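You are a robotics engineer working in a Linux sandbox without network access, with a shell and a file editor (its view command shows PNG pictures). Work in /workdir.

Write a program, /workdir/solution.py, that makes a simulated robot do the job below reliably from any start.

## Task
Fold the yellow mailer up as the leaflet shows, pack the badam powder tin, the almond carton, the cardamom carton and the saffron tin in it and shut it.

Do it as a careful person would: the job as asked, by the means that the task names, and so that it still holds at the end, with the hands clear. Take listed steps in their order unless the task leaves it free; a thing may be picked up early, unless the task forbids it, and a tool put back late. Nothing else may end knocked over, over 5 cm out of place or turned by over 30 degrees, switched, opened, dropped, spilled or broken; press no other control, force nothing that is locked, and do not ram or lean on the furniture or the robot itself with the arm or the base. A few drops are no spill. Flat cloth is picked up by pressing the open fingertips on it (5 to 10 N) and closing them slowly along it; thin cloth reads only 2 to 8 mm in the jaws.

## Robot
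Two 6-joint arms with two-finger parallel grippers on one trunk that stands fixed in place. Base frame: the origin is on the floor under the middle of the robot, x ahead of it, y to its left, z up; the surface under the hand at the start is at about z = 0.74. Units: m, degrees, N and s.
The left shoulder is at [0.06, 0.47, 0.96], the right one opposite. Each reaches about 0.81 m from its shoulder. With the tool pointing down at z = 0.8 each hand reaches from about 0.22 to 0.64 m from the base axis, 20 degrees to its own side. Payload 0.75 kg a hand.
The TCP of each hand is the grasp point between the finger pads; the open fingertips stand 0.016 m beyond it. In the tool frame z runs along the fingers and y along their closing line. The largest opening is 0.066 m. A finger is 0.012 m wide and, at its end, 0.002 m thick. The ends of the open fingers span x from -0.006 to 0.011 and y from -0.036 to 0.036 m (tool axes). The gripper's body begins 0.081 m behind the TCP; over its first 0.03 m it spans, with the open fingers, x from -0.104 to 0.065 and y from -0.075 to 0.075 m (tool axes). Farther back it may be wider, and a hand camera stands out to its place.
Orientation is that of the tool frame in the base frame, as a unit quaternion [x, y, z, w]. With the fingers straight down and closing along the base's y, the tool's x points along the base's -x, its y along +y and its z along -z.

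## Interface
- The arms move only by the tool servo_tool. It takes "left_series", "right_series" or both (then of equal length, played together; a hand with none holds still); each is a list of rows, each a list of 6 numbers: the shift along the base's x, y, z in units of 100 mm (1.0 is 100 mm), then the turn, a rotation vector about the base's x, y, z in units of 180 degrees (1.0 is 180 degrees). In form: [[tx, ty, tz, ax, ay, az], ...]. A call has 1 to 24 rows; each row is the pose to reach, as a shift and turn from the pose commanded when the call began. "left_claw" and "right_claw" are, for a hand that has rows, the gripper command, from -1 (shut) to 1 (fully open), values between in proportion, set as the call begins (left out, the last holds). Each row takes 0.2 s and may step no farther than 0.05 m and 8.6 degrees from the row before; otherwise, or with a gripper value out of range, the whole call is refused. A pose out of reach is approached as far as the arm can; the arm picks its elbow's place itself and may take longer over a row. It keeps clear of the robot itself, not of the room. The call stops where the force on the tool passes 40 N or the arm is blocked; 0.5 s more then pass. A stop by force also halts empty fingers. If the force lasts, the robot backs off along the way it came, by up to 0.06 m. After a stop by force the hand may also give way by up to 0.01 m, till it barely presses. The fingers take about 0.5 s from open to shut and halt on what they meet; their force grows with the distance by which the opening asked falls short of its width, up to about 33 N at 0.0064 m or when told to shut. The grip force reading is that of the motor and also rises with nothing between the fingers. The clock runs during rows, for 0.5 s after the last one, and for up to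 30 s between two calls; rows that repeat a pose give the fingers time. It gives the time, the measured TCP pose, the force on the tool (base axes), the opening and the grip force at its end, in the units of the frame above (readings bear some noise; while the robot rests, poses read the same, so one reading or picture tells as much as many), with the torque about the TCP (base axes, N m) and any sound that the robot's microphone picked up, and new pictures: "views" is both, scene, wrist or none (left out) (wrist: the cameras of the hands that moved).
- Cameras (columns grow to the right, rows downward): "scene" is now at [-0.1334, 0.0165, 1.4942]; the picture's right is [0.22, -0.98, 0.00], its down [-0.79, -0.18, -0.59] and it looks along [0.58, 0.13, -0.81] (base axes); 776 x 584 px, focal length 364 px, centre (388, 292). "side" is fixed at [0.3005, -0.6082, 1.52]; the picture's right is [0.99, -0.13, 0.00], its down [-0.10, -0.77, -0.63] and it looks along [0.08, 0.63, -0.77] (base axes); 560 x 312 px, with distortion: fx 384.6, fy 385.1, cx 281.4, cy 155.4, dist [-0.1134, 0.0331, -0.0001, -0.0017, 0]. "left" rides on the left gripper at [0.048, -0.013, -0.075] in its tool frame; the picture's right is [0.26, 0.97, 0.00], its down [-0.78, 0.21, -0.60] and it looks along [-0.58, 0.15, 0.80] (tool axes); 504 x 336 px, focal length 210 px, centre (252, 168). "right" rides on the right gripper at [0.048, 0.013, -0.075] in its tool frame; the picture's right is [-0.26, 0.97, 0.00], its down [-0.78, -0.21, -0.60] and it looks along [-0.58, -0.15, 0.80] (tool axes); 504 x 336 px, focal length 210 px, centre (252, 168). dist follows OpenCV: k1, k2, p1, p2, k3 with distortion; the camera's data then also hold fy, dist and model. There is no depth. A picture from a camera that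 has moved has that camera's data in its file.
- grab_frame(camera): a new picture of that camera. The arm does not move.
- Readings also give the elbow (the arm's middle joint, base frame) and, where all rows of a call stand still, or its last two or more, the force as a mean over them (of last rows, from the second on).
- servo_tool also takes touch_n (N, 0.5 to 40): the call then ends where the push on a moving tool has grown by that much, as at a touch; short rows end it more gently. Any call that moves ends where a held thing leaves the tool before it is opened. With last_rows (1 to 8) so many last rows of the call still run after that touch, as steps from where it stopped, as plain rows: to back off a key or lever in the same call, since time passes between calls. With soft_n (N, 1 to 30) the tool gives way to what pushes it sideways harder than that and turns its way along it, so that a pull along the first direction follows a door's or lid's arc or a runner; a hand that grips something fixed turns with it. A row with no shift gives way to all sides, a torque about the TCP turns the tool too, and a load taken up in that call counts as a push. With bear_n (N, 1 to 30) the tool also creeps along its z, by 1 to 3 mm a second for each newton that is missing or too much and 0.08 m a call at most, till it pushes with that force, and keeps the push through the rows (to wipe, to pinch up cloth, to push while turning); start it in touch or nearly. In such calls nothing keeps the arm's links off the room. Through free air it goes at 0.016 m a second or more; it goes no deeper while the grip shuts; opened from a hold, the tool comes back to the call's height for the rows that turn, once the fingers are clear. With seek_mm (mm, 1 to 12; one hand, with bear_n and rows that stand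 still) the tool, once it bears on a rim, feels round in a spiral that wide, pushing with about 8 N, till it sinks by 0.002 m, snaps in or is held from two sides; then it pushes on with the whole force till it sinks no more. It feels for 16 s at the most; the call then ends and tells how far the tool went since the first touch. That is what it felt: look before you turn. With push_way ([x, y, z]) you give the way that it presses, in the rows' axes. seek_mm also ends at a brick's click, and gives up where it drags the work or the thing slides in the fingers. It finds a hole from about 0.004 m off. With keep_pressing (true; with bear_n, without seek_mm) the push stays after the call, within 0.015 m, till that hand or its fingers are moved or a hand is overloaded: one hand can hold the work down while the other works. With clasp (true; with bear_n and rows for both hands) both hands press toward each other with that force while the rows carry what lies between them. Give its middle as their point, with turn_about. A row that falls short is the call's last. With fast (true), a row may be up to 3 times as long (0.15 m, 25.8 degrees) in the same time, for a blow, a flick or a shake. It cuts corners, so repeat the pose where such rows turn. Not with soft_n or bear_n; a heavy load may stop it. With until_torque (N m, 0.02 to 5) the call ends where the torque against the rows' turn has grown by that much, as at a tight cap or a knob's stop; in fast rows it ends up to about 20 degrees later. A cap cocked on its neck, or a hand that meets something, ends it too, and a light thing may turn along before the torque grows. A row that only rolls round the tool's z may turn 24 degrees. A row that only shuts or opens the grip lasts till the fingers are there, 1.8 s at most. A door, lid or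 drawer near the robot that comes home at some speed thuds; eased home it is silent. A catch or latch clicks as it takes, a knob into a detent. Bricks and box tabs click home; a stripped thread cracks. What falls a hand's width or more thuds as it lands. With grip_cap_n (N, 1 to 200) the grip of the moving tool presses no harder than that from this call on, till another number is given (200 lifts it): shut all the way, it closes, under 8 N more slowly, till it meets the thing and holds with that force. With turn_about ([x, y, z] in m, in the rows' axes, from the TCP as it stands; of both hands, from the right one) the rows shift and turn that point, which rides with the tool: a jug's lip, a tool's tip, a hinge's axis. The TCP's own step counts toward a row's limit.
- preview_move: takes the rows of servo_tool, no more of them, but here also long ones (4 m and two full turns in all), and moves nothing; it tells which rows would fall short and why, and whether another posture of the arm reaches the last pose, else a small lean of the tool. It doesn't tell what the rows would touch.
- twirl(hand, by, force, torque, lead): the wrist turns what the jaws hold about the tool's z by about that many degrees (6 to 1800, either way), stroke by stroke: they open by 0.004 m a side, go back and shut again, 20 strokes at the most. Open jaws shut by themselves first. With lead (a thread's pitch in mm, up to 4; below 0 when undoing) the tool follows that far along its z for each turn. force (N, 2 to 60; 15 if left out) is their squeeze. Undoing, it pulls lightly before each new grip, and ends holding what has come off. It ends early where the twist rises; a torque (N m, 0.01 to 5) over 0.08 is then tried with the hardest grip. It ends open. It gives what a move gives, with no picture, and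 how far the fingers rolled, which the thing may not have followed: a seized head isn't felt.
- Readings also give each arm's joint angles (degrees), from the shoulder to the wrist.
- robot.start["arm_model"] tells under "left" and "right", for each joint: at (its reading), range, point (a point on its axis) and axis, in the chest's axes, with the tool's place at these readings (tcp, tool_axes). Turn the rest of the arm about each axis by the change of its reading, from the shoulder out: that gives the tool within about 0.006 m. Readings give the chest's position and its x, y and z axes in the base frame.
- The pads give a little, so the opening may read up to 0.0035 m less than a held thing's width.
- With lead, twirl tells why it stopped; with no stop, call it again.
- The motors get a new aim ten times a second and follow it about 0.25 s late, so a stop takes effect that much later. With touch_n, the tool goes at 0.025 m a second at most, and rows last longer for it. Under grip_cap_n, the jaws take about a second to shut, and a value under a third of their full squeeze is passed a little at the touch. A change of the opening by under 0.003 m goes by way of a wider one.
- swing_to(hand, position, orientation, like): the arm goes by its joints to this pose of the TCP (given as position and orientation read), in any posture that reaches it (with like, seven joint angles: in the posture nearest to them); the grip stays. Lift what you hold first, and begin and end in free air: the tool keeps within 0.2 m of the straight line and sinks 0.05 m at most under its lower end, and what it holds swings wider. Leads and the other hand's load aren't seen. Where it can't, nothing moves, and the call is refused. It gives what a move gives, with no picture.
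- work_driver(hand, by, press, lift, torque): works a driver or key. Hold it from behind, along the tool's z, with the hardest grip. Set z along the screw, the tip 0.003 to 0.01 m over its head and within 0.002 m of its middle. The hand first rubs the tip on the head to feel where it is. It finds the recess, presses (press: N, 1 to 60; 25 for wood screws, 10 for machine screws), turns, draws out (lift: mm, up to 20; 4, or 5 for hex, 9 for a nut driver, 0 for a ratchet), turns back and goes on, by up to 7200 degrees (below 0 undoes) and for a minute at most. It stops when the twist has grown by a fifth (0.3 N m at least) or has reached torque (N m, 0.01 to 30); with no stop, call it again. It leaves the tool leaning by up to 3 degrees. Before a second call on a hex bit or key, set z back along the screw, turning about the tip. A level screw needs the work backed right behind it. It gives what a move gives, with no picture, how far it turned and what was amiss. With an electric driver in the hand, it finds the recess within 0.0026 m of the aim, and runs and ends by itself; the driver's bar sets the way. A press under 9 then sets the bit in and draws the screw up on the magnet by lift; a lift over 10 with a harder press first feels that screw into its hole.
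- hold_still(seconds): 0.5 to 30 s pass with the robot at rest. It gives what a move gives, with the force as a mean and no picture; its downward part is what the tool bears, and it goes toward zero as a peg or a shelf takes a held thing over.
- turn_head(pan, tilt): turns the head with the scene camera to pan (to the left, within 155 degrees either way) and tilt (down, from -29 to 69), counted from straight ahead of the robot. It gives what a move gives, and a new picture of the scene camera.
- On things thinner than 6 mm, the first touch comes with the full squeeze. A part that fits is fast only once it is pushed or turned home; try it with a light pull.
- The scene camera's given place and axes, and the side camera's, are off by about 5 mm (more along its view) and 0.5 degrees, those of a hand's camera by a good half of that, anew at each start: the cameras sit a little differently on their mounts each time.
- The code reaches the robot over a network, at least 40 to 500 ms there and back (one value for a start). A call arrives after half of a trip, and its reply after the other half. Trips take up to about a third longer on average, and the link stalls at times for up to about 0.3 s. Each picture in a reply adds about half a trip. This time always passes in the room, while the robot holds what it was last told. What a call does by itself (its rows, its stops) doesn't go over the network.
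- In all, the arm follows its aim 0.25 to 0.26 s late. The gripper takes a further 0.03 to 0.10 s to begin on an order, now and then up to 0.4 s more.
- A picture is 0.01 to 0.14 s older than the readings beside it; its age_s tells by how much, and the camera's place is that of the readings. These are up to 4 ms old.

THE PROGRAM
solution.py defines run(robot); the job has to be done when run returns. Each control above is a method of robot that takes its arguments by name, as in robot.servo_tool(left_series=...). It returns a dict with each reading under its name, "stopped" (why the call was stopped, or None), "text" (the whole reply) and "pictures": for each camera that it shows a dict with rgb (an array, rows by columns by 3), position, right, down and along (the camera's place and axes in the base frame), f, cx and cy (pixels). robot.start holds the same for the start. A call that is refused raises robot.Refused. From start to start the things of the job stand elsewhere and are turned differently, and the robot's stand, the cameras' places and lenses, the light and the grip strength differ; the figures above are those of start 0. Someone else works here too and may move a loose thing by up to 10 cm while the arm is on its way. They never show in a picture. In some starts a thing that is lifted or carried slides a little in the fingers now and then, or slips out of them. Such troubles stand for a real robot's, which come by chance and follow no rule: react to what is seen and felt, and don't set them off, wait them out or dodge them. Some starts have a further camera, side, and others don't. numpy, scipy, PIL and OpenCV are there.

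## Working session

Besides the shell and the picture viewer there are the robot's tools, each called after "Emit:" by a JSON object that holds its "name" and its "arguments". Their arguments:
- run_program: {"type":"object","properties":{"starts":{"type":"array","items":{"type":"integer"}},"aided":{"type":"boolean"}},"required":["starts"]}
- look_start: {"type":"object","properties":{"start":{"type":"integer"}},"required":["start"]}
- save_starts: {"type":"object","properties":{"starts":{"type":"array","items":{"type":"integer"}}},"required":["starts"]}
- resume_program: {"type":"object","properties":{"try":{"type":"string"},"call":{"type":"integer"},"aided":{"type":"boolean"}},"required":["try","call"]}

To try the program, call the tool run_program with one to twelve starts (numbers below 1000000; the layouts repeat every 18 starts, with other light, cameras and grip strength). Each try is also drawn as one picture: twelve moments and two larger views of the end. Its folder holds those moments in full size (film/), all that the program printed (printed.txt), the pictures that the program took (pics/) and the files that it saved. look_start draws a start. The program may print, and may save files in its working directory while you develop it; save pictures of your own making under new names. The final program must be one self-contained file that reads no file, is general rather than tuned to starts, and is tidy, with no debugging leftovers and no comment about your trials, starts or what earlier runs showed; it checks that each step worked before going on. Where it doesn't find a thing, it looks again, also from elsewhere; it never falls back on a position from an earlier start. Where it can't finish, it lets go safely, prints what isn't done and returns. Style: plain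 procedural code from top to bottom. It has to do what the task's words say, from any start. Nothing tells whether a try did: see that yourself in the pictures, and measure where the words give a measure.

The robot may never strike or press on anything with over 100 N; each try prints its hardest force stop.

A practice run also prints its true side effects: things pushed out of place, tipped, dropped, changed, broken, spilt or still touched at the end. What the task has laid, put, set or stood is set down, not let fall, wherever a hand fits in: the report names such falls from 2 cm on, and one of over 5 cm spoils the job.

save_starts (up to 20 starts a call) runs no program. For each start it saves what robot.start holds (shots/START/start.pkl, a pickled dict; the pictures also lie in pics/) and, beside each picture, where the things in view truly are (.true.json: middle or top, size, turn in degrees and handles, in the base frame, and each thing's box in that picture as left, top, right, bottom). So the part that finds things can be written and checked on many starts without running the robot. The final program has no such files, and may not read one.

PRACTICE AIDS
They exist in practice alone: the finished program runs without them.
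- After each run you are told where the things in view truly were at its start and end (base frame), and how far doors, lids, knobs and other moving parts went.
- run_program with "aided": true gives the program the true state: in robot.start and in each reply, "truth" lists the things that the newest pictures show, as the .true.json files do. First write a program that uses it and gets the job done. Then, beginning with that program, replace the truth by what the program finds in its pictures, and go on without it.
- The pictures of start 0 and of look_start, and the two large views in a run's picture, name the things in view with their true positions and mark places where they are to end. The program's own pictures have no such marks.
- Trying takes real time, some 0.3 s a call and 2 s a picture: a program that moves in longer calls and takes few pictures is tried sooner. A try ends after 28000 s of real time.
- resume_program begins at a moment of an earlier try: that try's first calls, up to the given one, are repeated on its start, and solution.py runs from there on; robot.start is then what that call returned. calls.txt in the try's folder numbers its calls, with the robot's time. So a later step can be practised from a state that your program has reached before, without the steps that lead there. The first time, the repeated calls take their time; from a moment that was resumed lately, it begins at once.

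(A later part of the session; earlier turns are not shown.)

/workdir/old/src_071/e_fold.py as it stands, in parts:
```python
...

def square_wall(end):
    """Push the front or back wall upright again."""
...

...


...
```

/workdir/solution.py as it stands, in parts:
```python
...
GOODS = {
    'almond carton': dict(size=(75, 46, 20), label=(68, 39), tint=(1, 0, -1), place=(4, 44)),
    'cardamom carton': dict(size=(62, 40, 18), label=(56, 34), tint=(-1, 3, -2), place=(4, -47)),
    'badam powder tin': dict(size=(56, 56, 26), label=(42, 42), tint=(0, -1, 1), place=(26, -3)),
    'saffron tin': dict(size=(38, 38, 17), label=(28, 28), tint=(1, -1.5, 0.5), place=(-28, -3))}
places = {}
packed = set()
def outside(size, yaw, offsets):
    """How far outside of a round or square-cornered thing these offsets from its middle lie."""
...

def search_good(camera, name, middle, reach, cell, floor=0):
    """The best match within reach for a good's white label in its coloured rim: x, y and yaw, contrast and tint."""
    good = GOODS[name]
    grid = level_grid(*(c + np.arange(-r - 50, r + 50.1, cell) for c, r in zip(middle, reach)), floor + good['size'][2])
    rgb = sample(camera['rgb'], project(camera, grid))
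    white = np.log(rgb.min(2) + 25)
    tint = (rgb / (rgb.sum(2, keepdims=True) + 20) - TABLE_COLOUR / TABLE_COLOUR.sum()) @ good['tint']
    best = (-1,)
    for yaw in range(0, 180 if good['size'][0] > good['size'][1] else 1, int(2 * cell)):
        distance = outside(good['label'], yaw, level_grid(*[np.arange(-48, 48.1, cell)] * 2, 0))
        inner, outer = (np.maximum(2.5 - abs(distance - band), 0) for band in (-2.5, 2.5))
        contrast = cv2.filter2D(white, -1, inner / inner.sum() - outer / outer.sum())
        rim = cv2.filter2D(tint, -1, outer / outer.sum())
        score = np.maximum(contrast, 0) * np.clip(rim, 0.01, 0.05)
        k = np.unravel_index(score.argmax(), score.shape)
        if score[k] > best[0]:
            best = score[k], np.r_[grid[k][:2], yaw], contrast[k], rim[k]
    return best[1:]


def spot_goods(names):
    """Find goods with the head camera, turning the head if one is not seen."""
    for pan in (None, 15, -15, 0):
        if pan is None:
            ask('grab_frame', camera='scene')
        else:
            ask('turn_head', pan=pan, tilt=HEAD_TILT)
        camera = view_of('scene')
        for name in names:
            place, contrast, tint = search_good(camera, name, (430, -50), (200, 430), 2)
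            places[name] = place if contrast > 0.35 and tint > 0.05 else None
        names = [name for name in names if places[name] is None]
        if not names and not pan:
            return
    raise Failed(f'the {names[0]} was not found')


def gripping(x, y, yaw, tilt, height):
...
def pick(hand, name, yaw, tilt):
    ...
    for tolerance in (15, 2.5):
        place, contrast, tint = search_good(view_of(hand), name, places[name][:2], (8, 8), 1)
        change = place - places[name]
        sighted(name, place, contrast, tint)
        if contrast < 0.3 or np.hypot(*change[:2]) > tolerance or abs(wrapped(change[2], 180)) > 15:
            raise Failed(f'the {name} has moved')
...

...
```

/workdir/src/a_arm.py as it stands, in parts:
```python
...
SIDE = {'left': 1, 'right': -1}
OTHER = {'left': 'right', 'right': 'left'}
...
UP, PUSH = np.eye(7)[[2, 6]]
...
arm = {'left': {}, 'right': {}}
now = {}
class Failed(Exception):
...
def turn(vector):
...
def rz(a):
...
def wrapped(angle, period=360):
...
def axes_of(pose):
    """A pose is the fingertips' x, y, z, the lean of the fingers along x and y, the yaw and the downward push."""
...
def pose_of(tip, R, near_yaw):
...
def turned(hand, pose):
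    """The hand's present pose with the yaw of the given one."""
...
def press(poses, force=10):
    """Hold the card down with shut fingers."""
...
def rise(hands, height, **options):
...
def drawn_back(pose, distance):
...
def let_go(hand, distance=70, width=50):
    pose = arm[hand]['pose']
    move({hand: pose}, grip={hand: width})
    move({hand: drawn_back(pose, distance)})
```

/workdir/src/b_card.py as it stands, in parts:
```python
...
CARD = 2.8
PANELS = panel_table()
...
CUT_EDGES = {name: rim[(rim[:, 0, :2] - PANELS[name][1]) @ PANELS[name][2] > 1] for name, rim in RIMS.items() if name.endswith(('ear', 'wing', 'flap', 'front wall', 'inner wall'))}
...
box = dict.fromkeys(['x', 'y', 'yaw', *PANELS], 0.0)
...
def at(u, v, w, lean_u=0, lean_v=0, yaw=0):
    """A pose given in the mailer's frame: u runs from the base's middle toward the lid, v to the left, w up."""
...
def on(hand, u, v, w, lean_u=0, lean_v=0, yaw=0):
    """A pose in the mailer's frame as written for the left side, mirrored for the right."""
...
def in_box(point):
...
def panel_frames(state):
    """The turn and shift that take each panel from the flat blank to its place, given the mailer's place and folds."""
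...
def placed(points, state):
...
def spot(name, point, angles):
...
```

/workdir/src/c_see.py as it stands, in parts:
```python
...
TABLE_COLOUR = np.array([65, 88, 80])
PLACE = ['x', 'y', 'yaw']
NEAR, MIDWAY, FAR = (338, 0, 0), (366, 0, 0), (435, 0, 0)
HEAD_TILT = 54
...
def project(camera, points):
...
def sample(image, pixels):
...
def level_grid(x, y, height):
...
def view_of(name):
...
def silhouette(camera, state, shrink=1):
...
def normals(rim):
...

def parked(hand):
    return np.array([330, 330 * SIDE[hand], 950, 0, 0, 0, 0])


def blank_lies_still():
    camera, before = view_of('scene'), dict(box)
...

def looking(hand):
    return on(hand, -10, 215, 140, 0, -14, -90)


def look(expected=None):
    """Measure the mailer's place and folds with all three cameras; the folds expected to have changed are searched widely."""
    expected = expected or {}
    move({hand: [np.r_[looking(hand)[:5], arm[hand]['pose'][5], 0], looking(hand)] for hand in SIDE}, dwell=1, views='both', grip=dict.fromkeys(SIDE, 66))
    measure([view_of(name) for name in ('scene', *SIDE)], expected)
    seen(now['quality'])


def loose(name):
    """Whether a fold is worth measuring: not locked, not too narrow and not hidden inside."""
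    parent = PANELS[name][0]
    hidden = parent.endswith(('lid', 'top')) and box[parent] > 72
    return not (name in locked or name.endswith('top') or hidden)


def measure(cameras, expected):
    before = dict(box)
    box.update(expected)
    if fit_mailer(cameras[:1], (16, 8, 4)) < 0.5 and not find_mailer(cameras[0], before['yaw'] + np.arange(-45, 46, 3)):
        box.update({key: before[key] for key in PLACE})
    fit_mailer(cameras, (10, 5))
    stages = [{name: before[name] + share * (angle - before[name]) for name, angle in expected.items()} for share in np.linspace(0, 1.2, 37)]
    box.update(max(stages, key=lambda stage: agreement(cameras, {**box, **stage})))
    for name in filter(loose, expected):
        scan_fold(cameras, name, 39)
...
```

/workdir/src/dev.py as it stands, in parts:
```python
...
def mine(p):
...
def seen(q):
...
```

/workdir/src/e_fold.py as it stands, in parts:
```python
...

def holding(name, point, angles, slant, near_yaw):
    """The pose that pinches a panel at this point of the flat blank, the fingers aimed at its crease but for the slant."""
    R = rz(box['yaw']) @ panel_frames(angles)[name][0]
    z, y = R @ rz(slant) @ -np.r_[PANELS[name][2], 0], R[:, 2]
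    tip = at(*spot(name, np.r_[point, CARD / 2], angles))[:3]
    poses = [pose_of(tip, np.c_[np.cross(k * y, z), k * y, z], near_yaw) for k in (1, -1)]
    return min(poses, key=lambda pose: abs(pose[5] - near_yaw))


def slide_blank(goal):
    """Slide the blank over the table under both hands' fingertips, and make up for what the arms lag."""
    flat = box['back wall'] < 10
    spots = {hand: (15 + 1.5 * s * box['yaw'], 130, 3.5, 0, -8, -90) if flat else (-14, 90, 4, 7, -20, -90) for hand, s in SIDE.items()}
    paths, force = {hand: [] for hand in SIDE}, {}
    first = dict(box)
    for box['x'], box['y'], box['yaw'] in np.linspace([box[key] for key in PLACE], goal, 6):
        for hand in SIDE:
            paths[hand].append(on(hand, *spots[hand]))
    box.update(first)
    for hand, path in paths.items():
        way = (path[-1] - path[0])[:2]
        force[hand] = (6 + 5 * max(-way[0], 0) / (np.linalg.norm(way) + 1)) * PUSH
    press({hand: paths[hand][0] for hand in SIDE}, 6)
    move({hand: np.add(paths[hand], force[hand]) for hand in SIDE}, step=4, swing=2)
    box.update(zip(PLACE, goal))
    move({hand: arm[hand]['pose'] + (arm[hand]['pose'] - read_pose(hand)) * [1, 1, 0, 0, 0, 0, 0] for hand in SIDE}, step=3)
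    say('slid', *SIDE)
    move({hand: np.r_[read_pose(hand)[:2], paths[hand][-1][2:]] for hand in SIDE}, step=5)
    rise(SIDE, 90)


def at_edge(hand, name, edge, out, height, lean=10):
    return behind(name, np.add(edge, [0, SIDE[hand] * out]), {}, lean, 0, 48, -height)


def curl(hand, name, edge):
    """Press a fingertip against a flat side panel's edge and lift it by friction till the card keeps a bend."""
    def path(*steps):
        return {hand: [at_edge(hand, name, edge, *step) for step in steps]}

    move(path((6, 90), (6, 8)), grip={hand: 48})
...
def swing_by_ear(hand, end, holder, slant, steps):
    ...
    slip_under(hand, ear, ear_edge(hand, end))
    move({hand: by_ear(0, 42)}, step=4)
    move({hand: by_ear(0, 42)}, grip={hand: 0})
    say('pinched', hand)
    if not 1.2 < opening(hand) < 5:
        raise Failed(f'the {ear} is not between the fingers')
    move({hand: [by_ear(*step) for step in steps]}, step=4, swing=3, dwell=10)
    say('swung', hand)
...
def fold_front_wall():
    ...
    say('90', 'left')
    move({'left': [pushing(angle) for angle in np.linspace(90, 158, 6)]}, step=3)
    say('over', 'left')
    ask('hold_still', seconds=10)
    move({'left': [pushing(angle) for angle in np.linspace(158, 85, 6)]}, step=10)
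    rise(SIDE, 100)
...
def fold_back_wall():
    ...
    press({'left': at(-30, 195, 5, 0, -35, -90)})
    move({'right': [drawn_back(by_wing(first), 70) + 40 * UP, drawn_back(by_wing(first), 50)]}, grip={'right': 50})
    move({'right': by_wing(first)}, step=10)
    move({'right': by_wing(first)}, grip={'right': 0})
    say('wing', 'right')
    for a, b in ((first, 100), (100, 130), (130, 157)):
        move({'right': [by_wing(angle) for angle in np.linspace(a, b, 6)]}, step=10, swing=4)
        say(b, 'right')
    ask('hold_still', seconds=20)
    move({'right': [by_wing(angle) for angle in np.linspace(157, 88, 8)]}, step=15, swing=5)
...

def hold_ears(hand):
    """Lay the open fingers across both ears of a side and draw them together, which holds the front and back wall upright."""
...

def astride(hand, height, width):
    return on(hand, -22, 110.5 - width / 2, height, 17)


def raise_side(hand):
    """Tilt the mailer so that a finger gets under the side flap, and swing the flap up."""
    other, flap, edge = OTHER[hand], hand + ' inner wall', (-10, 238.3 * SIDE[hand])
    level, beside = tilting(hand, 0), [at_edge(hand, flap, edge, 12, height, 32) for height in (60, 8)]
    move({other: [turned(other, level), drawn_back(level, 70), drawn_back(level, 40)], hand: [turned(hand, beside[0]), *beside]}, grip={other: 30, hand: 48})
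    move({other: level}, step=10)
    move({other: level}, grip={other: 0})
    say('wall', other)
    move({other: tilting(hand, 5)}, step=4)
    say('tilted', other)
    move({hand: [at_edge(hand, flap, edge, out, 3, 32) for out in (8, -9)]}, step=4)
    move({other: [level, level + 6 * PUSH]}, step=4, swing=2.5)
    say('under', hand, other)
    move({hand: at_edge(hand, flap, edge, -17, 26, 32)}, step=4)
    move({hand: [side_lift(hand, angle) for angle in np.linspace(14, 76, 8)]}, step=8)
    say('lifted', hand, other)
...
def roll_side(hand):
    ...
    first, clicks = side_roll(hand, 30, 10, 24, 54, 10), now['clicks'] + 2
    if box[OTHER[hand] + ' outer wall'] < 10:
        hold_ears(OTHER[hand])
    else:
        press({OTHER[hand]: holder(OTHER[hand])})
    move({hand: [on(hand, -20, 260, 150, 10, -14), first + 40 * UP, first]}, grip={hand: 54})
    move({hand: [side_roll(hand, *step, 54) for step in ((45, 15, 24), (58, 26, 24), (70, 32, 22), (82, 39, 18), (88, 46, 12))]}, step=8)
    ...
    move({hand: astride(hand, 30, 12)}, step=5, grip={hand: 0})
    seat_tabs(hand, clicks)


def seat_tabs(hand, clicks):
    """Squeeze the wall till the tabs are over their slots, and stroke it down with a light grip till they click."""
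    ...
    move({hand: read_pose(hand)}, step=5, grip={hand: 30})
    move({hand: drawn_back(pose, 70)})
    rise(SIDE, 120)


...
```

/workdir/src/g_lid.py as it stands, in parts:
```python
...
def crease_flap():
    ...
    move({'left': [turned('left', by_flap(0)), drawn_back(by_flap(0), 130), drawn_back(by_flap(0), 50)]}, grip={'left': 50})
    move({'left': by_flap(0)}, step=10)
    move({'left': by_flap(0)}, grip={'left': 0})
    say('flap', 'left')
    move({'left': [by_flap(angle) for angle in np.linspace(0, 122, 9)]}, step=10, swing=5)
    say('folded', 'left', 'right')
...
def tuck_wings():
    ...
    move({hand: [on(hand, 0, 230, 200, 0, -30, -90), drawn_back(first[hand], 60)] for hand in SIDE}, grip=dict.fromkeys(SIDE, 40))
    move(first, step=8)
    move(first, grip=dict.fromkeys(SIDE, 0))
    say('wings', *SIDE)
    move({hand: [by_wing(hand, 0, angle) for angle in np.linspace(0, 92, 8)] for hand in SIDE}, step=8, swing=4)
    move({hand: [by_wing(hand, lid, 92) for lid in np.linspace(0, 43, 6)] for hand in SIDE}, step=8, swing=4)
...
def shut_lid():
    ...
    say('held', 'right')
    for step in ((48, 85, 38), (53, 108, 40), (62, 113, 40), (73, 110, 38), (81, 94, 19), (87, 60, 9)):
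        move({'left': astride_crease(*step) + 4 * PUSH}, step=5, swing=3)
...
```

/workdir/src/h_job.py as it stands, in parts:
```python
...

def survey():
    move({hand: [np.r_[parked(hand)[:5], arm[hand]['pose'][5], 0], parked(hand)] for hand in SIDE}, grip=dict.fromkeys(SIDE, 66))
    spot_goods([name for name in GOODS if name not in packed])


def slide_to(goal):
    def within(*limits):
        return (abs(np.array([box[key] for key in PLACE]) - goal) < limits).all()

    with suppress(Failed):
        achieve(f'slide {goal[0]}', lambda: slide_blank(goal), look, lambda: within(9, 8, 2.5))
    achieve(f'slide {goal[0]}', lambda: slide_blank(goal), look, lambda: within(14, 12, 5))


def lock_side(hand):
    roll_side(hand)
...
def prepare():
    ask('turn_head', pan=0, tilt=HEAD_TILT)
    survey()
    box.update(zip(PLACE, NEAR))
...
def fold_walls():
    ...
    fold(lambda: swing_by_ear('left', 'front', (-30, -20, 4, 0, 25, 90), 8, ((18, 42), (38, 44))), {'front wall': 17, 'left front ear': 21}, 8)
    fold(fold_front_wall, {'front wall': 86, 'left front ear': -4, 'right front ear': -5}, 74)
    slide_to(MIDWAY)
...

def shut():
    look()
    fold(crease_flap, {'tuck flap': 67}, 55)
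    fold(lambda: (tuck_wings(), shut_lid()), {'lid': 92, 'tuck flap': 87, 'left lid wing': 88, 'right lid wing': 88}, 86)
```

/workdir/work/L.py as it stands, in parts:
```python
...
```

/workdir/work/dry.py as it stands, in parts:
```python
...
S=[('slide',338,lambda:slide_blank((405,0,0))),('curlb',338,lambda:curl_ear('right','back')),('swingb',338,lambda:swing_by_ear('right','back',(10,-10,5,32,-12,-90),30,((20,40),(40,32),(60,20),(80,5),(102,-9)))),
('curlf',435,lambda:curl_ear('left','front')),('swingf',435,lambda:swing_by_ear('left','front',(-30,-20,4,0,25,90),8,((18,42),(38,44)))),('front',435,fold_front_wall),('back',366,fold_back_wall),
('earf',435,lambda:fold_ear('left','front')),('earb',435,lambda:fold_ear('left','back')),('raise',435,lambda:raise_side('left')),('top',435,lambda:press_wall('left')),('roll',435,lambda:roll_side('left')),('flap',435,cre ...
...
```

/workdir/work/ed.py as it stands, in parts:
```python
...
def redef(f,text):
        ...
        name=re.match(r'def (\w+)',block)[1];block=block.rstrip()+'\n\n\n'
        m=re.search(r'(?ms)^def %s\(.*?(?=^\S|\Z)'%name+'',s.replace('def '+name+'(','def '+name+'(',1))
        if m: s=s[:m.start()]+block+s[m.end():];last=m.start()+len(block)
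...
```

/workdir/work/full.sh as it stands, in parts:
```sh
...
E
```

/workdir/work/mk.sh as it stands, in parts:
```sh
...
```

View /workdir/work/a.png

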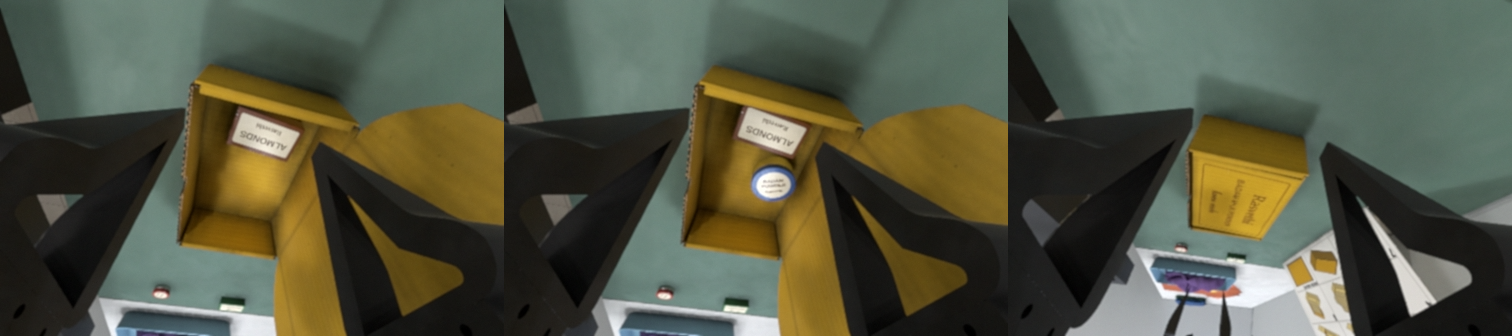

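```bash
cd /workdir && cat > /tmp/e.py <<'E'
exec(open('work/ed.py').read())
redef('d_goods','''
def search_good(camera, name, middle, reach, cell, floor=0):
    """The x, y and yaw within reach at which a good's white label shows in its coloured rim, or None."""
    good, patch = GOODS[name], level_grid(*[np.arange(-48, 48.1, cell)] * 2, 0)
    grid = level_grid(*(c + np.arange(-r - 50, r + 50.1, cell) for c, r in zip(middle, reach)), floor + good['size'][2])
    rgb = sample(camera['rgb'], project(camera, grid))
    white = np.log(rgb.min(2) + 25)
    tint = (rgb / (rgb.sum(2, keepdims=True) + 20) - TABLE_COLOUR / TABLE_COLOUR.sum()) @ good['tint']
    best = (-1,)
    for yaw in range(0, 180 if good['size'][0] > good['size'][1] else 1, int(2 * cell)):
        inner, outer = (np.maximum(2.5 - abs(outside(good['label'], yaw, patch) - band), 0) for band in (-2.5, 2.5))
        contrast = cv2.filter2D(white, -1, inner / inner.sum() - outer / outer.sum())
        rim = cv2.filter2D(tint, -1, outer / outer.sum())
        score = np.maximum(contrast, 0) * np.clip(rim, 0.01, 0.08)
        k = np.unravel_index(score.argmax(), score.shape)
        if score[k] > best[0]:
            best = score[k], grid[k], yaw, rim[k], inner, outer
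    score, top, yaw, rim, inner, outer = best
    white = np.log(sample(camera['rgb'], project(camera, patch * [1, 1, 0] + top)).min(2) + 25)
    sector = np.round(np.arctan2(patch[..., 1], patch[..., 0]) * 6 / np.pi) % 12
    contrasts = sorted(np.average(white, weights=inner * (sector == i)) - np.average(white, weights=outer * (sector == i)) for i in range(12))
    now['match'] = contrasts[0], contrasts[2], contrasts[6], rim
    return np.r_[top[:2], yaw] if contrasts[2] > 0.2 and rim > 0.05 else None

def look_inside():
    """Measure the mailer anew and see which goods lie in it."""
    look()
    move({'left': on('left', -25, 90, 135, 0, 0, -90)}, dwell=1, views='wrist')
    camera = view_of('left')
    packed.clear()
    for name in GOODS:
        place = search_good(camera, name, (box['x'], box['y']), (20, 45), 1.5, CARD)
        sighted(name, place)
        if place is not None and (abs(in_box(place)[:2]) < [55, 90]).all():
            places[name] = place
            packed.add(name)
''')
sub('d_goods',("""            place, contrast, tint = search_good(camera, name, (430, -50), (200, 430), 2)
            places[name] = place if contrast > 0.35 and tint > 0.05 else None
""","""            places[name] = search_good(camera, name, (430, -50), (200, 430), 2)
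"""),("""        place, contrast, tint = search_good(view_of(hand), name, places[name][:2], (8, 8), 1)
        change = place - places[name]
        sighted(name, place, contrast, tint)
        if contrast < 0.3 or np.hypot""","""        place = search_good(view_of(hand), name, places[name][:2], (8, 8), 1)
        sighted(name, place)
        if place is None:
            raise Failed(f'the {name} is gone')
        change = place - places[name]
        if np.hypot"""))
redef('dev','''
def sighted(name,place):
    e=None
    if place is not None and name in TRUTH: e=place-mine(np.array(find(name)));e[2]=wrapped(e[2],180)*('cart' in name)
    print(N[0],name[:4],e,'c%.2f %.2f %.2f t%.2f'%now['match'])
''')
E
python3 /tmp/e.py; cat work/S.py; cat > work/t2.py <<'E'
exec(open('/workdir/work/looks.py').read())
R={}
for run in sys.argv[1:]:
    L=load(run);T={}
    for l in L:
        for t in l['r'].get('truth') or []: T[t['name']]=t
        P=l['r'].get('pictures') or {}
        if len(P)!=1 or 'frame' not in l['state']['now']: continue
        st=l['state'];arm.update(copy.deepcopy(l['after']['arm']));now.update(copy.deepcopy(st['now']),reply=l['r'],pictures=P);box.update(st['box']);k=next(iter(P));cam=view_of(k)
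        for name in GOODS:
            t,b=now['frame'];p=np.array(T[name]['centre'])*1000;p=np.r_[rz(b[2]-t[2])[:2,:2]@(p[:2]-t[:2])+b[:2],740];ins=(abs(in_box(p)[:2])<[60,100]).all()
            if k=='scene': kind='scene'+'-in'*int(ins);r=search_good(cam,name,(430,-50),(200,430),2)
            elif abs(in_box(arm[k]['pose'])[2]-135)<1: kind='in' if ins else 'absent';r=search_good(cam,name,(box['x'],box['y']),(20,45),1.5,CARD)
            elif l['tag'].endswith(name): kind='near';r=search_good(cam,name,p[:2],(8,8),1)
            else: continue
            R.setdefault((kind,name[:4]),[]).append([*now['match'],-1 if r is None else np.hypot(*(r-p)[:2])])
for k,v in sorted(R.items()): print(*k,len(v),np.min(v,0),np.max(v,0))
E
python3 work/t2.py 072_start117 071_start10 072_start109 072_start116
```

```text
exec(open('/workdir/work/L.py').read())
import json
from PIL import Image
def shot(n):
    s=pickle.load(open(f'/workdir/shots/{n}/start.pkl','rb'));now['reply']=s;T={}
    for f in glob.glob(f'/workdir/shots/{n}/pics/*.true.json'):
        j=json.load(open(f));T.update({t['name']:t for t in (j if isinstance(j,list) else j['things'])})
    for h in SIDE: arm[h].update(errors=np.zeros(15))
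    now.update({'head error':np.zeros(6),'gains':{},'pictures':s['pictures']})
    return s,T
def sheet(ims,cols,path='/workdir/work/a.png'):
    h,w=ims[0].shape[:2];o=np.zeros((h*((len(ims)+cols-1)//cols),w*cols,3),np.uint8)
    for k,i in enumerate(ims): o[h*(k//cols):h*(k//cols+1),w*(k%cols):w*(k%cols+1)]=i if i.ndim==3 else i[...,None]
    Image.fromarray(o).save(path)
absent bada 1 [-0.03  0.12  0.72 -0.06 -1.  ] [-0.03  0.12  0.72 -0.06 -1.  ]
absent card 2 [-0.04  0.03  0.56  0.08 -1.  ] [-0.02  0.05  0.66  0.08 -1.  ]
absent saff 2 [-0.18 -0.06  0.64  0.11 -1.  ] [-0.    0.03  0.73  0.11 -1.  ]
in almo 2 [0.58 0.68 0.87 0.27 1.02] [0.63 0.72 0.89 0.29 1.38]
in bada 1 [0.38 0.42 0.48 0.12 0.24] [0.38 0.42 0.48 0.12 0.24]
near almo 10 [0.36 0.49 0.71 0.2  1.  ] [0.65 0.72 0.83 0.28 3.  ]
near bada 10 [0.54 0.73 0.91 0.21 1.  ] [1.   1.02 1.14 0.24 2.24]
near card 6 [0.41 0.53 0.76 0.19 0.  ] [0.71 0.82 0.95 0.24 2.83]
near saff 4 [0.93 1.   1.08 0.42 1.  ] [1.07 1.09 1.16 0.46 2.24]
scene almo 21 [0.37 0.49 0.54 0.16 0.18] [0.76 0.79 0.87 0.23 6.98]
scene bada 27 [0.43 0.5  0.61 0.1  1.15] [0.74 0.78 0.86 0.15 3.5 ]
scene card 26 [-0.14 -0.05  0.54  0.07 -1.  ] [0.66 0.68 0.8  0.2  8.36]
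scene saff 28 [0.34 0.4  0.55 0.19 0.99] [0.63 0.72 0.84 0.25 5.04]
scene-in almo 8 [0.72 0.93 1.06 0.33 0.98] [1.09 1.13 1.25 0.43 2.26]
scene-in bada 2 [0.49 0.67 0.83 0.11 0.98] [0.5  0.68 0.84 0.11 0.98]
scene-in card 3 [0.84 0.91 1.03 0.35 1.06] [0.87 0.98 1.12 0.35 1.06]
scene-in saff 1 [0.94 0.98 1.02 0.21 2.4 ] [0.94 0.98 1.02 0.21 2.4 ]
```

```bash
cd /workdir && sed -i 's/np.clip(rim, 0.01, 0.08)/np.clip(rim, 0.01, 0.16)/' src/d_goods.py && python3 work/t2.py 072_start117 071_start10 | grep -E "scene |^in|absent"; cat > work/t3.py <<'E'
exec(open('/workdir/work/S.py').read())
R={}
for d in sorted(glob.glob('/workdir/shots/*')):
    s,T=shot(d.split('/')[-1]);cam=view_of('scene')
    for name in GOODS:
        if name not in T: continue
        r=search_good(cam,name,(430,-50),(200,430),2);e=-1 if r is None else np.hypot(*(r[:2]-np.array(T[name]['centre'][:2])*1000))
        R.setdefault(name,[]).append([*now['match'],e])
        if not 0<=e<25: print(d[-3:],name,R[name][-1])
for k,v in R.items(): print(k,len(v),np.min(v,0),np.max(v,0))
E
python3 work/t3.py
```

```text
absent bada 1 [-0.03  0.12  0.72 -0.06 -1.  ] [-0.03  0.12  0.72 -0.06 -1.  ]
absent card 2 [-0.08 -0.    0.51  0.16 -1.  ] [-0.06  0.02  0.59  0.16 -1.  ]
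absent saff 2 [-0.18 -0.06  0.73  0.11 -1.  ] [-0.16 -0.01  0.75  0.12 -1.  ]
in almo 2 [0.58 0.68 0.87 0.27 1.02] [0.63 0.72 0.89 0.29 1.38]
in bada 1 [0.38 0.42 0.48 0.12 0.24] [0.38 0.42 0.48 0.12 0.24]
scene almo 14 [0.37 0.49 0.54 0.16 1.67] [0.76 0.79 0.87 0.23 6.98]
scene bada 20 [0.54 0.61 0.72 0.11 1.15] [0.74 0.78 0.86 0.15 3.5 ]
scene card 19 [-0.14  0.02  0.2   0.07 -1.  ] [ 0.66  0.68  0.77  0.2  10.3 ]
scene saff 21 [0.34 0.4  0.55 0.19 0.99] [0.63 0.72 0.84 0.25 5.04]
s/0 cardamom carton [np.float64(-0.023973193329042797), np.float64(0.05914959303218481), np.float64(0.5532473221818166), np.float64(0.18969382378393645), -1]
/12 cardamom carton [np.float64(-0.30969995601920264), np.float64(-0.0068239937865399725), np.float64(0.4844854789185171), np.float64(0.11750820896705048), -1]
/13 almond carton [np.float64(-0.0962371334974268), np.float64(-0.019477029048056593), np.float64(0.9202162604513457), np.float64(0.17148775265070854), -1]
almond carton 18 [-0.1  -0.02  0.73  0.16 -1.  ] [ 0.76  0.8   1.02  0.28 14.76]
cardamom carton 18 [-0.31 -0.01  0.48  0.12 -1.  ] [ 0.79  0.82  0.9   0.28 18.6 ]
badam powder tin 18 [0.33 0.39 0.68 0.1  3.  ] [ 1.01  1.04  1.08  0.2  15.03]
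saffron tin 18 [0.09 0.4  0.56 0.19 0.  ] [ 0.83  0.91  0.97  0.27 18.03]
```

```bash
cd /workdir && cat > /tmp/t.py <<'E'
exec(open('/workdir/work/looks.py').read())
from PIL import Image
ims=[]
for run in('072_start117','071_start10'):
  for l in load(run):
    P=l['r'].get('pictures') or {}
    if set(P)!={'scene'} or 'frame' not in l['state']['now']: continue
    now.update(copy.deepcopy(l['state']['now']),reply=l['r'],pictures=P)
    r=search_good(view_of('scene'),'cardamom carton',(430,-50),(200,430),2)
    if r is None or now['match'][1]<.35: print(run,l['n'],r,np.array(now['match']));ims.append(P['scene']['rgb'][120:420,80:720])
Image.fromarray(np.hstack([ims[0],ims[-1]])).save('work/a.png')
E
python3 /tmp/t.py
```

```text
072_start117 19 None [-0.08  0.15  0.56  0.07]
072_start117 20 None [-0.07  0.05  0.57  0.17]
072_start117 21 [ 504. -424.  176.] [0.14 0.31 0.59 0.1 ]
072_start117 22 None [-0.14  0.1   0.54  0.09]
072_start117 34 None [-0.1   0.1   0.54  0.09]
072_start117 35 None [-0.09  0.02  0.58  0.17]
072_start117 36 [ 504. -424.  176.] [0.2  0.32 0.61 0.11]
072_start117 37 None [-0.08  0.1   0.55  0.08]
072_start117 51 None [-0.09  0.17  0.55  0.08]
072_start117 309 None [-0.14  0.03  0.56  0.07]
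072_start117 331 None [-0.04  0.03  0.2   0.15]
```

View /workdir/work/a.png

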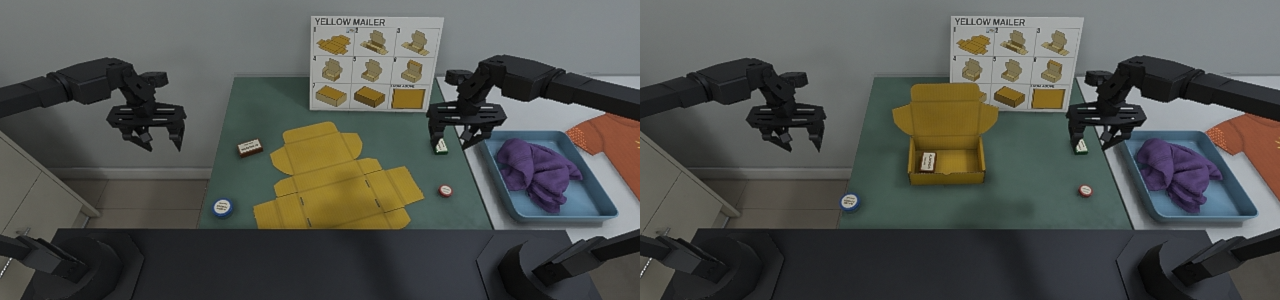

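```bash
cd /workdir && cat > /tmp/e.py <<'E'
exec(open('work/ed.py').read())
import re
def drop(f,*names):
    p=f'src/{f}.py';s=open(p).read()
    for n in names: s=re.sub(r'(?ms)^def %s\(.*?(?=^\S|\Z)'%n,'',s,count=1)
    open(p,'w').write(s)
drop('e_fold','hold_ears','holder','tilting','square_wall')
redef('e_fold','''
def holding(name, point, angles, slant, near_yaw):
    """The pose that pinches a panel at this point of the flat blank, the fingers aimed at its crease but for the slant."""
    R = rz(box['yaw']) @ panel_frames(angles)[name][0]
    z, y = R @ rz(slant) @ -np.r_[PANELS[name][2], 0], R[:, 2]
    tip = at(*spot(name, np.r_[point, CARD / 2], angles))[:3]
    poses = [pose_of(tip, np.c_[np.cross(k * y, z), k * y, z], near_yaw) for k in (1, -1)]
    return min(poses, key=lambda pose: abs(pose[5] - near_yaw))

def pinch(poses, name):
    """Bring the open fingers round a panel and shut them on it."""
    move(poses, step=8)
    move(poses, grip=dict.fromkeys(poses, 0))
    say(name, *poses)
    if not all(1.2 < opening(hand) < 6 for hand in poses):
        raise Failed(f'the {name} is not between the fingers')

def by_front_wall(hand, angle):
    s = SIDE[hand]
    return holding('front wall', (-110, 60 * s), {'front wall': angle}, -22 * s, 90 * s)

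def hold_front_wall(hand):
    pose = by_front_wall(hand, box['front wall'])
    move({hand: [turned(hand, pose), drawn_back(pose, 70), drawn_back(pose, 40)]}, grip={hand: 30})
    pinch({hand: pose}, 'front wall')

def poses_on_way(goal, pose):
    """What a pose that rides on the mailer passes through when the mailer goes to this place."""
    first, poses = dict(box), []
    for box['x'], box['y'], box['yaw'] in np.linspace([box[key] for key in PLACE], goal, 6):
        poses.append(pose())
    box.update(first)
    return np.array(poses)

def slide_blank(goal):
    """Slide the blank over the table under both hands' fingertips, and make up for what the arms lag."""
    flat = box['back wall'] < 10
    spots = {hand: (15 + 1.5 * s * box['yaw'], 130, 3.5, 0, -8, -90) if flat else (-14, 90, 4, 7, -20, -90) for hand, s in SIDE.items()}
    paths = {hand: poses_on_way(goal, lambda: on(hand, *spots[hand])) for hand in SIDE}
    press({hand: paths[hand][0] for hand in SIDE}, 6)
    for path in paths.values():
        way = (path[-1] - path[0])[:2]
        path += (6 + 4 * max(-way[0], 0) / (np.linalg.norm(way) + 1)) * PUSH
    move(paths, step=4, swing=2)
    box.update(zip(PLACE, goal))
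    move({hand: paths[hand][-1] + (paths[hand][-1] - read_pose(hand)) * [1, 1, 0, 0, 0, 0, 0] for hand in SIDE}, step=3)
    say('slid', *SIDE)
    move({hand: np.r_[read_pose(hand)[:2], paths[hand][-1][2:6], 0] for hand in SIDE}, step=5)
    rise(SIDE, 90)

def slide_by_front_wall(goal):
    hold_front_wall('right')
    move({'right': poses_on_way(goal, lambda: by_front_wall('right', box['front wall'])) + 2 * UP}, step=8, swing=2)
    box.update(zip(PLACE, goal))
    say('slid', 'right')
    move({'right': by_front_wall('right', box['front wall'])})
    let_go('right', 50, 30)
    rise(SIDE, 120)
''')
redef('e_fold','''
def astride(hand, height, width):
    return on(hand, -22, 110.5 - width / 2, height, 17)

def tilted(pose, hand, angle):
    """Where a pose that rides on the mailer is when the mailer is rolled up over the edge of this hand's side flap."""
    pivot, R = on(hand, 0, 238, 0)[:3], turn(-rz(box['yaw'])[:, 0] * SIDE[hand] * angle)
    return pose_of(pivot + R @ (pose[:3] - pivot), R @ axes_of(pose), pose[5])

def square_back_wall(hand):
    def pushing(angle, gap):
        return on(hand, *spot('left lid wing', (205, 125, -gap), {'back wall': angle}), -8, -40, 90)

    first = pushing(box['back wall'] - 4, 13)
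    move({hand: [turned(hand, first), drawn_back(first, 70), first]}, grip={hand: 0})
    move({hand: pushing(92, 1)}, step=4, dwell=10)
    say('back', hand)
    move({hand: [first, drawn_back(first, 70)]}, step=15)
''')
sub('e_fold',("""    level, beside = tilting(hand, 0), [at_edge(hand, flap, edge, 12, height, 32) for height in (60, 8)]
    move({other: [turned(other, level), drawn_back(level, 70), drawn_back(level, 40)], hand: [turned(hand, beside[0]), *beside]}, grip={other: 30, hand: 48})
    move({other: level}, step=10)
    move({other: level}, grip={other: 0})
    say('wall', other)
    move({other: tilting(hand, 5)}, step=4)
""","""    level, beside = by_front_wall(other, box['front wall']), [at_edge(hand, flap, edge, 12, height, 32) for height in (60, 8)]
    hold_front_wall(other)
    move({hand: [turned(hand, beside[0]), *beside]}, grip={hand: 48})
    move({other: tilted(level, other, 5)}, step=4)
"""),("""    if box[OTHER[hand] + ' outer wall'] < 10:
        hold_ears(OTHER[hand])
    else:
        press({OTHER[hand]: holder(OTHER[hand])})
""","""    hold_front_wall(OTHER[hand])
    move({OTHER[hand]: [by_front_wall(OTHER[hand], angle) + 7 * PUSH for angle in (box['front wall'], 89 if locked else 93)]}, step=3, swing=2.5)
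    say('upright', OTHER[hand])
    if not locked:
        square_back_wall(hand)
"""),("""    move({hand: drawn_back(pose, 70)})
    rise(SIDE, 120)
""","""    move({hand: drawn_back(pose, 70)})
"""),("    seat_tabs(hand, clicks)\n","    seat_tabs(hand, clicks)\n    let_go(OTHER[hand], 50, 30)\n    rise(SIDE, 120)\n"),
("""    move({hand: by_ear(0, 42)}, step=4)
    move({hand: by_ear(0, 42)}, grip={hand: 0})
    say('pinched', hand)
    if not 1.2 < opening(hand) < 5:
        raise Failed(f'the {ear} is not between the fingers')
""","""    move({hand: by_ear(0, 42)}, step=4)
    pinch({hand: by_ear(0, 42)}, ear)
"""),("""    move({'right': by_wing(first)}, step=10)
    move({'right': by_wing(first)}, grip={'right': 0})
    say('wing', 'right')
    for a, b in ((first, 100), (100, 130), (130, 157)):
        move({'right': [by_wing(angle) for angle in np.linspace(a, b, 6)]}, step=10, swing=4)
        say(b, 'right')
""","""    pinch({'right': by_wing(first)}, wing)
    move({'right': [by_wing(angle) for angle in np.linspace(first, 159, 16)]}, step=10, swing=4)
    say('over', 'right')
"""),("drawn_back(by_wing(first), 70) + 40 * UP, drawn_back(by_wing(first), 50)]","drawn_back(by_wing(first), 55) + 10 * UP, drawn_back(by_wing(first), 45)]"),
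("np.linspace(90, 158, 6)","np.linspace(90, 156, 6)"),("np.linspace(158, 85, 6)","np.linspace(156, 85, 6)"))
sub('a_arm',("""    pose = arm[hand]['pose']
    move({hand: pose}, grip={hand: width})""","""    pose = arm[hand]['pose'] * (1 - PUSH)
    if arm[hand]['pose'][6]:
        move({hand: pose})
    move({hand: pose}, grip={hand: width})"""))
sub('g_lid',("""    move({'left': by_flap(0)}, step=10)
    move({'left': by_flap(0)}, grip={'left': 0})
    say('flap', 'left')
""","    pinch({'left': by_flap(0)}, 'tuck flap')\n"),("""    move(first, step=8)
    move(first, grip=dict.fromkeys(SIDE, 0))
    say('wings', *SIDE)
""","    pinch(first, 'lid wing')\n"))
redef('h_job','''
def slide_to(goal):
    def within(*limits):
        return (abs(np.array([box[key] for key in PLACE]) - goal) < limits).all()

    slide = slide_by_front_wall if box['front wall'] > 60 else slide_blank
    with suppress(Failed):
        achieve(f'slide {goal[0]}', lambda: slide(goal), look, lambda: within(9, 8, 2.5))
    achieve(f'slide {goal[0]}', lambda: slide(goal), look, lambda: within(14, 12, 5))
''')
drop('h_job','survey')
sub('c_see',("""def parked(hand):
    return np.array([330, 330 * SIDE[hand], 950, 0, 0, 0, 0])


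""",""),("(366, 0, 0)","(360, 0, 0)"))
sub('d_goods',('def spot_goods(names):','def survey():'))
redef('d_goods','''
def survey():
    """Find the unpacked goods with the head camera, moving the hands and the head if one is not seen."""
    names = [name for name in GOODS if name not in packed]
    for pan, x, y in ((0, 340, 420), (15, 300, 340), (-15, 400, 460), (0, 300, 450)):
        move({hand: [[x, s * y, 950, 0, 0, yaw, 0] for yaw in (np.clip(arm[hand]['pose'][5], -140, 140), 0)] for hand, s in SIDE.items()}, grip=dict.fromkeys(SIDE, 66))
        ask('turn_head', pan=pan, tilt=HEAD_TILT)
        places.update({name: search_good(view_of('scene'), name, (430, -50), (200, 430), 2) for name in names})
        names = [name for name in names if places[name] is None]
        if not names and not pan:
            return
    raise Failed(f'the {names[0]} was not found')
''')
sub('h_job',("    ask('turn_head', pan=0, tilt=HEAD_TILT)\n",""),("'left front ear': -4, 'right front ear': -5","'left front ear': -10, 'right front ear': -14"))
E
python3 /tmp/e.py; cat >> work/ed.py <<'E'
def drop(f,*names):
    import re
    p=f'/workdir/src/{f}.py';s=open(p).read()
    for n in names: s=re.sub(r'(?ms)^def %s\(.*?(?=^\S|\Z)'%n,'',s,count=1)
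    open(p,'w').write(s)
E
sed -i "s/('back',366,/('sl2',435,lambda:slide_by_front_wall(MIDWAY)),('back',360,/" work/dry.py; python3 work/dry.py; python3 - <<'E'
exec(open('/workdir/work/L.py').read())
for l in load('072_start117')[:60]:
    P=l['r'].get('pictures') or {}
    if 'scene' in P and (l['n']<5 or l['n']>17): print(l['n'],np.round(np.array(P['scene']['position'])*1000,1),np.round(np.array(P['scene']['along'])*1000,1),end=';')
E
```

```text
slide [91. 33. 14. 56. 71.] 0 [] [  1. -14.  90.   4.   8. -20. -89.]
curlb [68. 46. 33. 61. 70.] 0 [] [  -1.   96. -152.   42.    0.   28.   -1.]
swingb [ 45. 103.  30.  85. 167.] 0 [] [  1. -12.  80. 101.  20. -12. -89.]
curlf [89. 59. 22. 59. 73.] 0 [] [  1. -96. 152.  42.   0. -28.   0.]
swingf [ 67. 125.  23.  76.  77.] 0 [] [  1. -97. 129.  35.   3. -37.   2.]
front [60. 43. 17. 64. 84.] 0 [] [  1. -56.  35.  61.  20. -20. -90.]
sl2 [ 90.  18.  11.  63. 157.] 0 [] [ -1. -76. -60.  44.  11.  22. -88.]
back [ 53. 142.  22.  90. 141.] 0 [] [  1. -30. 195.   5.   0. -35. -90.]
earf [ 80.  30.  16.  63. 143.] 0 [] [   1. -100.  141.   26.    8.  -20.   89.]
earb [ 50. 135.  16.  78. 135.] 0 [] [  1.  35.  76.  36.  27. -41.  92.]
raise [ 87.  61.  12.  62. 146.] 0 [] [ -1. -76. -65.  59.  13.  27. -91.]
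top [ 79.  22.  43.  63. 132.] 0 [] [  1. -12. 104.  66.  17.   0.  61.]
roll [ 22.  58.   9.  91. 141.] 0 [] [ -1. -76. -60.  44.  12.  22. -90.]
flap [ 67. 161.  22.  83. 119.] 0 [] [  1.  59.  64. 213.  29. -60.  68.]
lid [ 40. 111.  17.  89. 156.] 0 [] [  1.  41. 122. 149.  29. -22. -34.]
3 [-131.9   -0.1 1493.9] [ 587.    -0.6 -809.6];19 [-131.9   -0.1 1493.9] [ 587.    -0.6 -809.6];20 [-134.4   19.3 1493.9] [ 567.2  151.2 -809.6];21 [-134.5  -19.5 1493.9] [ 567.  -152.  -809.6];22 [-131.9   -0.2 1493.9] [ 587.    -0.9 -809.6];34 [-131.9   -0.2 1493.9] [ 587.    -0.8 -809.6];35 [-134.4   19.2 1493.9] [ 567.3  150.7 -809.6];36 [-134.4  -19.4 1493.9] [ 567.2 -151.  -809.6];37 [-131.9   -0.1 1493.9] [ 587.    -0.8 -809.6];51 [-131.9   -0.1 1493.9] [ 587.    -0.7 -809.6];60 [-131.9   -0.1 1493.9] [ 587.    -0.7 -809.6];
```

```bash
cd /workdir && cat > /tmp/t.py <<'E'
exec(open('/workdir/work/looks.py').read())
from PIL import Image
for run in('072_start117','071_start10'):
  for l,T in looks(run):
    if l['tag']!='lid': continue
    C=cams(l);print(l['n'],*['%s %.0f/%.0f'%(ab(k),box[k],T[k][0]) for k in('back wall','lid','tuck flap','front wall')])
    box.update(dict.fromkeys(list(PANELS)[1:],90.))
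    for n in('left lid wing','right lid wing','tuck flap'): box[n]=91
    def sil(st): return np.array([c['card'][silhouette(c,st)>0].sum() for c in C]).astype(int)
    s0=sil(box)
    print('  lid',*[sil(dict(box,lid=a))-s0 for a in(93,86,82,75)],'flap',*[sil({**box,'lid':88,'tuck flap':a})-s0 for a in(80,70)])
    ims=[]
    for c in C:
        im=np.clip(c['rgb']*1.3,0,255).astype(np.uint8);p=project(c,at(0,0,30)[:3]).astype(int);r=50 if c['name']=='scene' else 85
        ims.append(cv2.resize(im[p[1]-r:p[1]+r,p[0]-r:p[0]+r],(400,400),interpolation=cv2.INTER_CUBIC))
    if l['n']==391: Image.fromarray(np.hstack(ims)).save('work/a.png')
E
python3 /tmp/t.py
```

```text
391 bw 86/86 l 41/91 tf 88/88 fw 86/86
  lid [0 0 0] [  0 -44  -8] [   0 -211 -145] [   0 -572 -483] flap [0 1 7] [-79 -60 -46]
419 bw 86/91 l 91/91 tf 87/88 fw 86/86
  lid [0 0 0] [  0 -37  -7] [   0 -206 -141] [   0 -577 -462] flap [0 1 7] [-77 -31 -29]
461 bw 91/86 l 81/91 tf 119/89 fw 86/85
  lid [0 0 2] [  0 -39 -31] [   0 -219 -190] [   0 -541 -507] flap [ 0 11 10] [-102  -74 -122]
489 bw 91/91 l 85/91 tf 119/89 fw 86/85
  lid [0 0 0] [  0 -38 -31] [  -3 -198 -146] [  -3 -548 -465] flap [0 9 9] [-104  -20   23]
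517 bw 91/91 l 85/91 tf 115/89 fw 86/85
  lid [0 0 0] [  0 -39 -31] [   0 -194 -186] [   0 -559 -512] flap [0 9 9] [-90 -12 -17]
```

View /workdir/work/a.png

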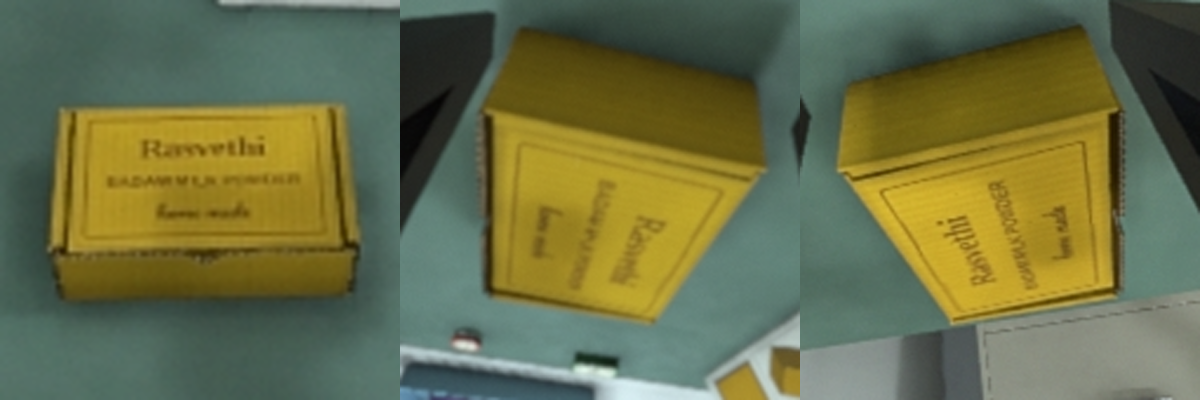

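```bash
cd /workdir && cat > /tmp/e.py <<'E'
exec(open('work/ed.py').read())
redef('c_see','''
def looking(hand):
    return on(hand, -10, 215, 140, 0, -14, -90)

def three_views():
    move({hand: [np.r_[looking(hand)[:5], arm[hand]['pose'][5], 0], looking(hand)] for hand in SIDE}, dwell=1, views='both', grip=dict.fromkeys(SIDE, 66))
    return [view_of(name) for name in ('scene', *SIDE)]

def look(expected=None):
    """Measure the mailer's place and folds with all three cameras; the folds expected to have changed are searched widely."""
    measure(three_views(), expected or {})
    seen(now['quality'])

def coverage(cameras, state):
    """How well the pictures show card where this state has card."""
    return sum(camera['card'][::2, ::2][silhouette(camera, state, 2) > 0].sum() for camera in cameras)

def darkness(camera, state, edges):
    """How much darker than the card beside them these cut edges look, where they are in sight against card."""
    pixels = project(camera, edges)
    line = pixels[:, :2].mean(1)[:, None] + normals(pixels)[:, None] * [[-3], [0], [3]]
    red, on_card = np.log(sample(camera['rgb'], line)[..., 0] + 20), (sample(camera['card'], line)[:, ::2] > 0.5).all(1)
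    return np.minimum(red.max(1) - red[:, 1], 0.4)[on_card & in_sight(camera, state, edges[:, :2].mean(1))]

def agreement(cameras, state):
    edges = np.vstack(list(placed(CUT_EDGES, state).values()))
    return 0.015 * coverage(cameras, state) + sum((darkness(camera, state, edges) - 0.1).sum() for camera in cameras)
''')
redef('h_job','''
def shut():
    look()
    fold(crease_flap, {'tuck flap': 67}, 55)
    achieve('lid', lambda: (tuck_wings(), shut_lid()), look_at_lid, lambda: box['lid'] > 86)

def look_at_lid():
    cameras = three_views()
    box.update({'back wall': 89, 'tuck flap': 80, 'left lid wing': 85, 'right lid wing': 85})
    for reaches in ((16, 10, 6), (6, 4, 3)):
        box['lid'] = max(range(91, -4, -3), key=lambda angle: coverage(cameras, dict(box, lid=angle)) + angle / 2)
        fit_mailer(cameras, reaches)
    for name in ('lid', 'tuck flap', 'left lid wing', 'right lid wing'):
        box[name] = max(range(91, -4, -2), key=lambda angle: coverage(cameras, {**box, name: angle}) + angle / 2)
    print('lid', [box[name] for name in ('lid', 'tuck flap', 'left lid wing', 'right lid wing')])
    seen(0)
''')
sub('g_lid',("(53, 108, 40), (62, 113, 40), (73, 110, 38)","(53, 110, 40), (62, 116, 40), (73, 112, 38)"))
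E
python3 /tmp/e.py; cat > /tmp/t.py <<'E'
exec(open('/workdir/work/looks.py').read())
def seen(q):pass
def three_views():return C
for run in('072_start117','071_start10'):
  for l,T in looks(run):
    if l['tag'] not in('lid','tuck flap'): continue
    C=cams(l);box['x']+=8;look_at_lid()
E
python3 /tmp/t.py; work/full.sh
```

```text
lid [-3, 69, -1, -3]
lid [89, 91, 91, 91]
lid [91, 91, 91, 91]
lid [-3, 69, -1, -3]
lid [91, 91, 91, 91]
lid [91, 91, 91, 91]
lid [91, 91, 91, 91]
```

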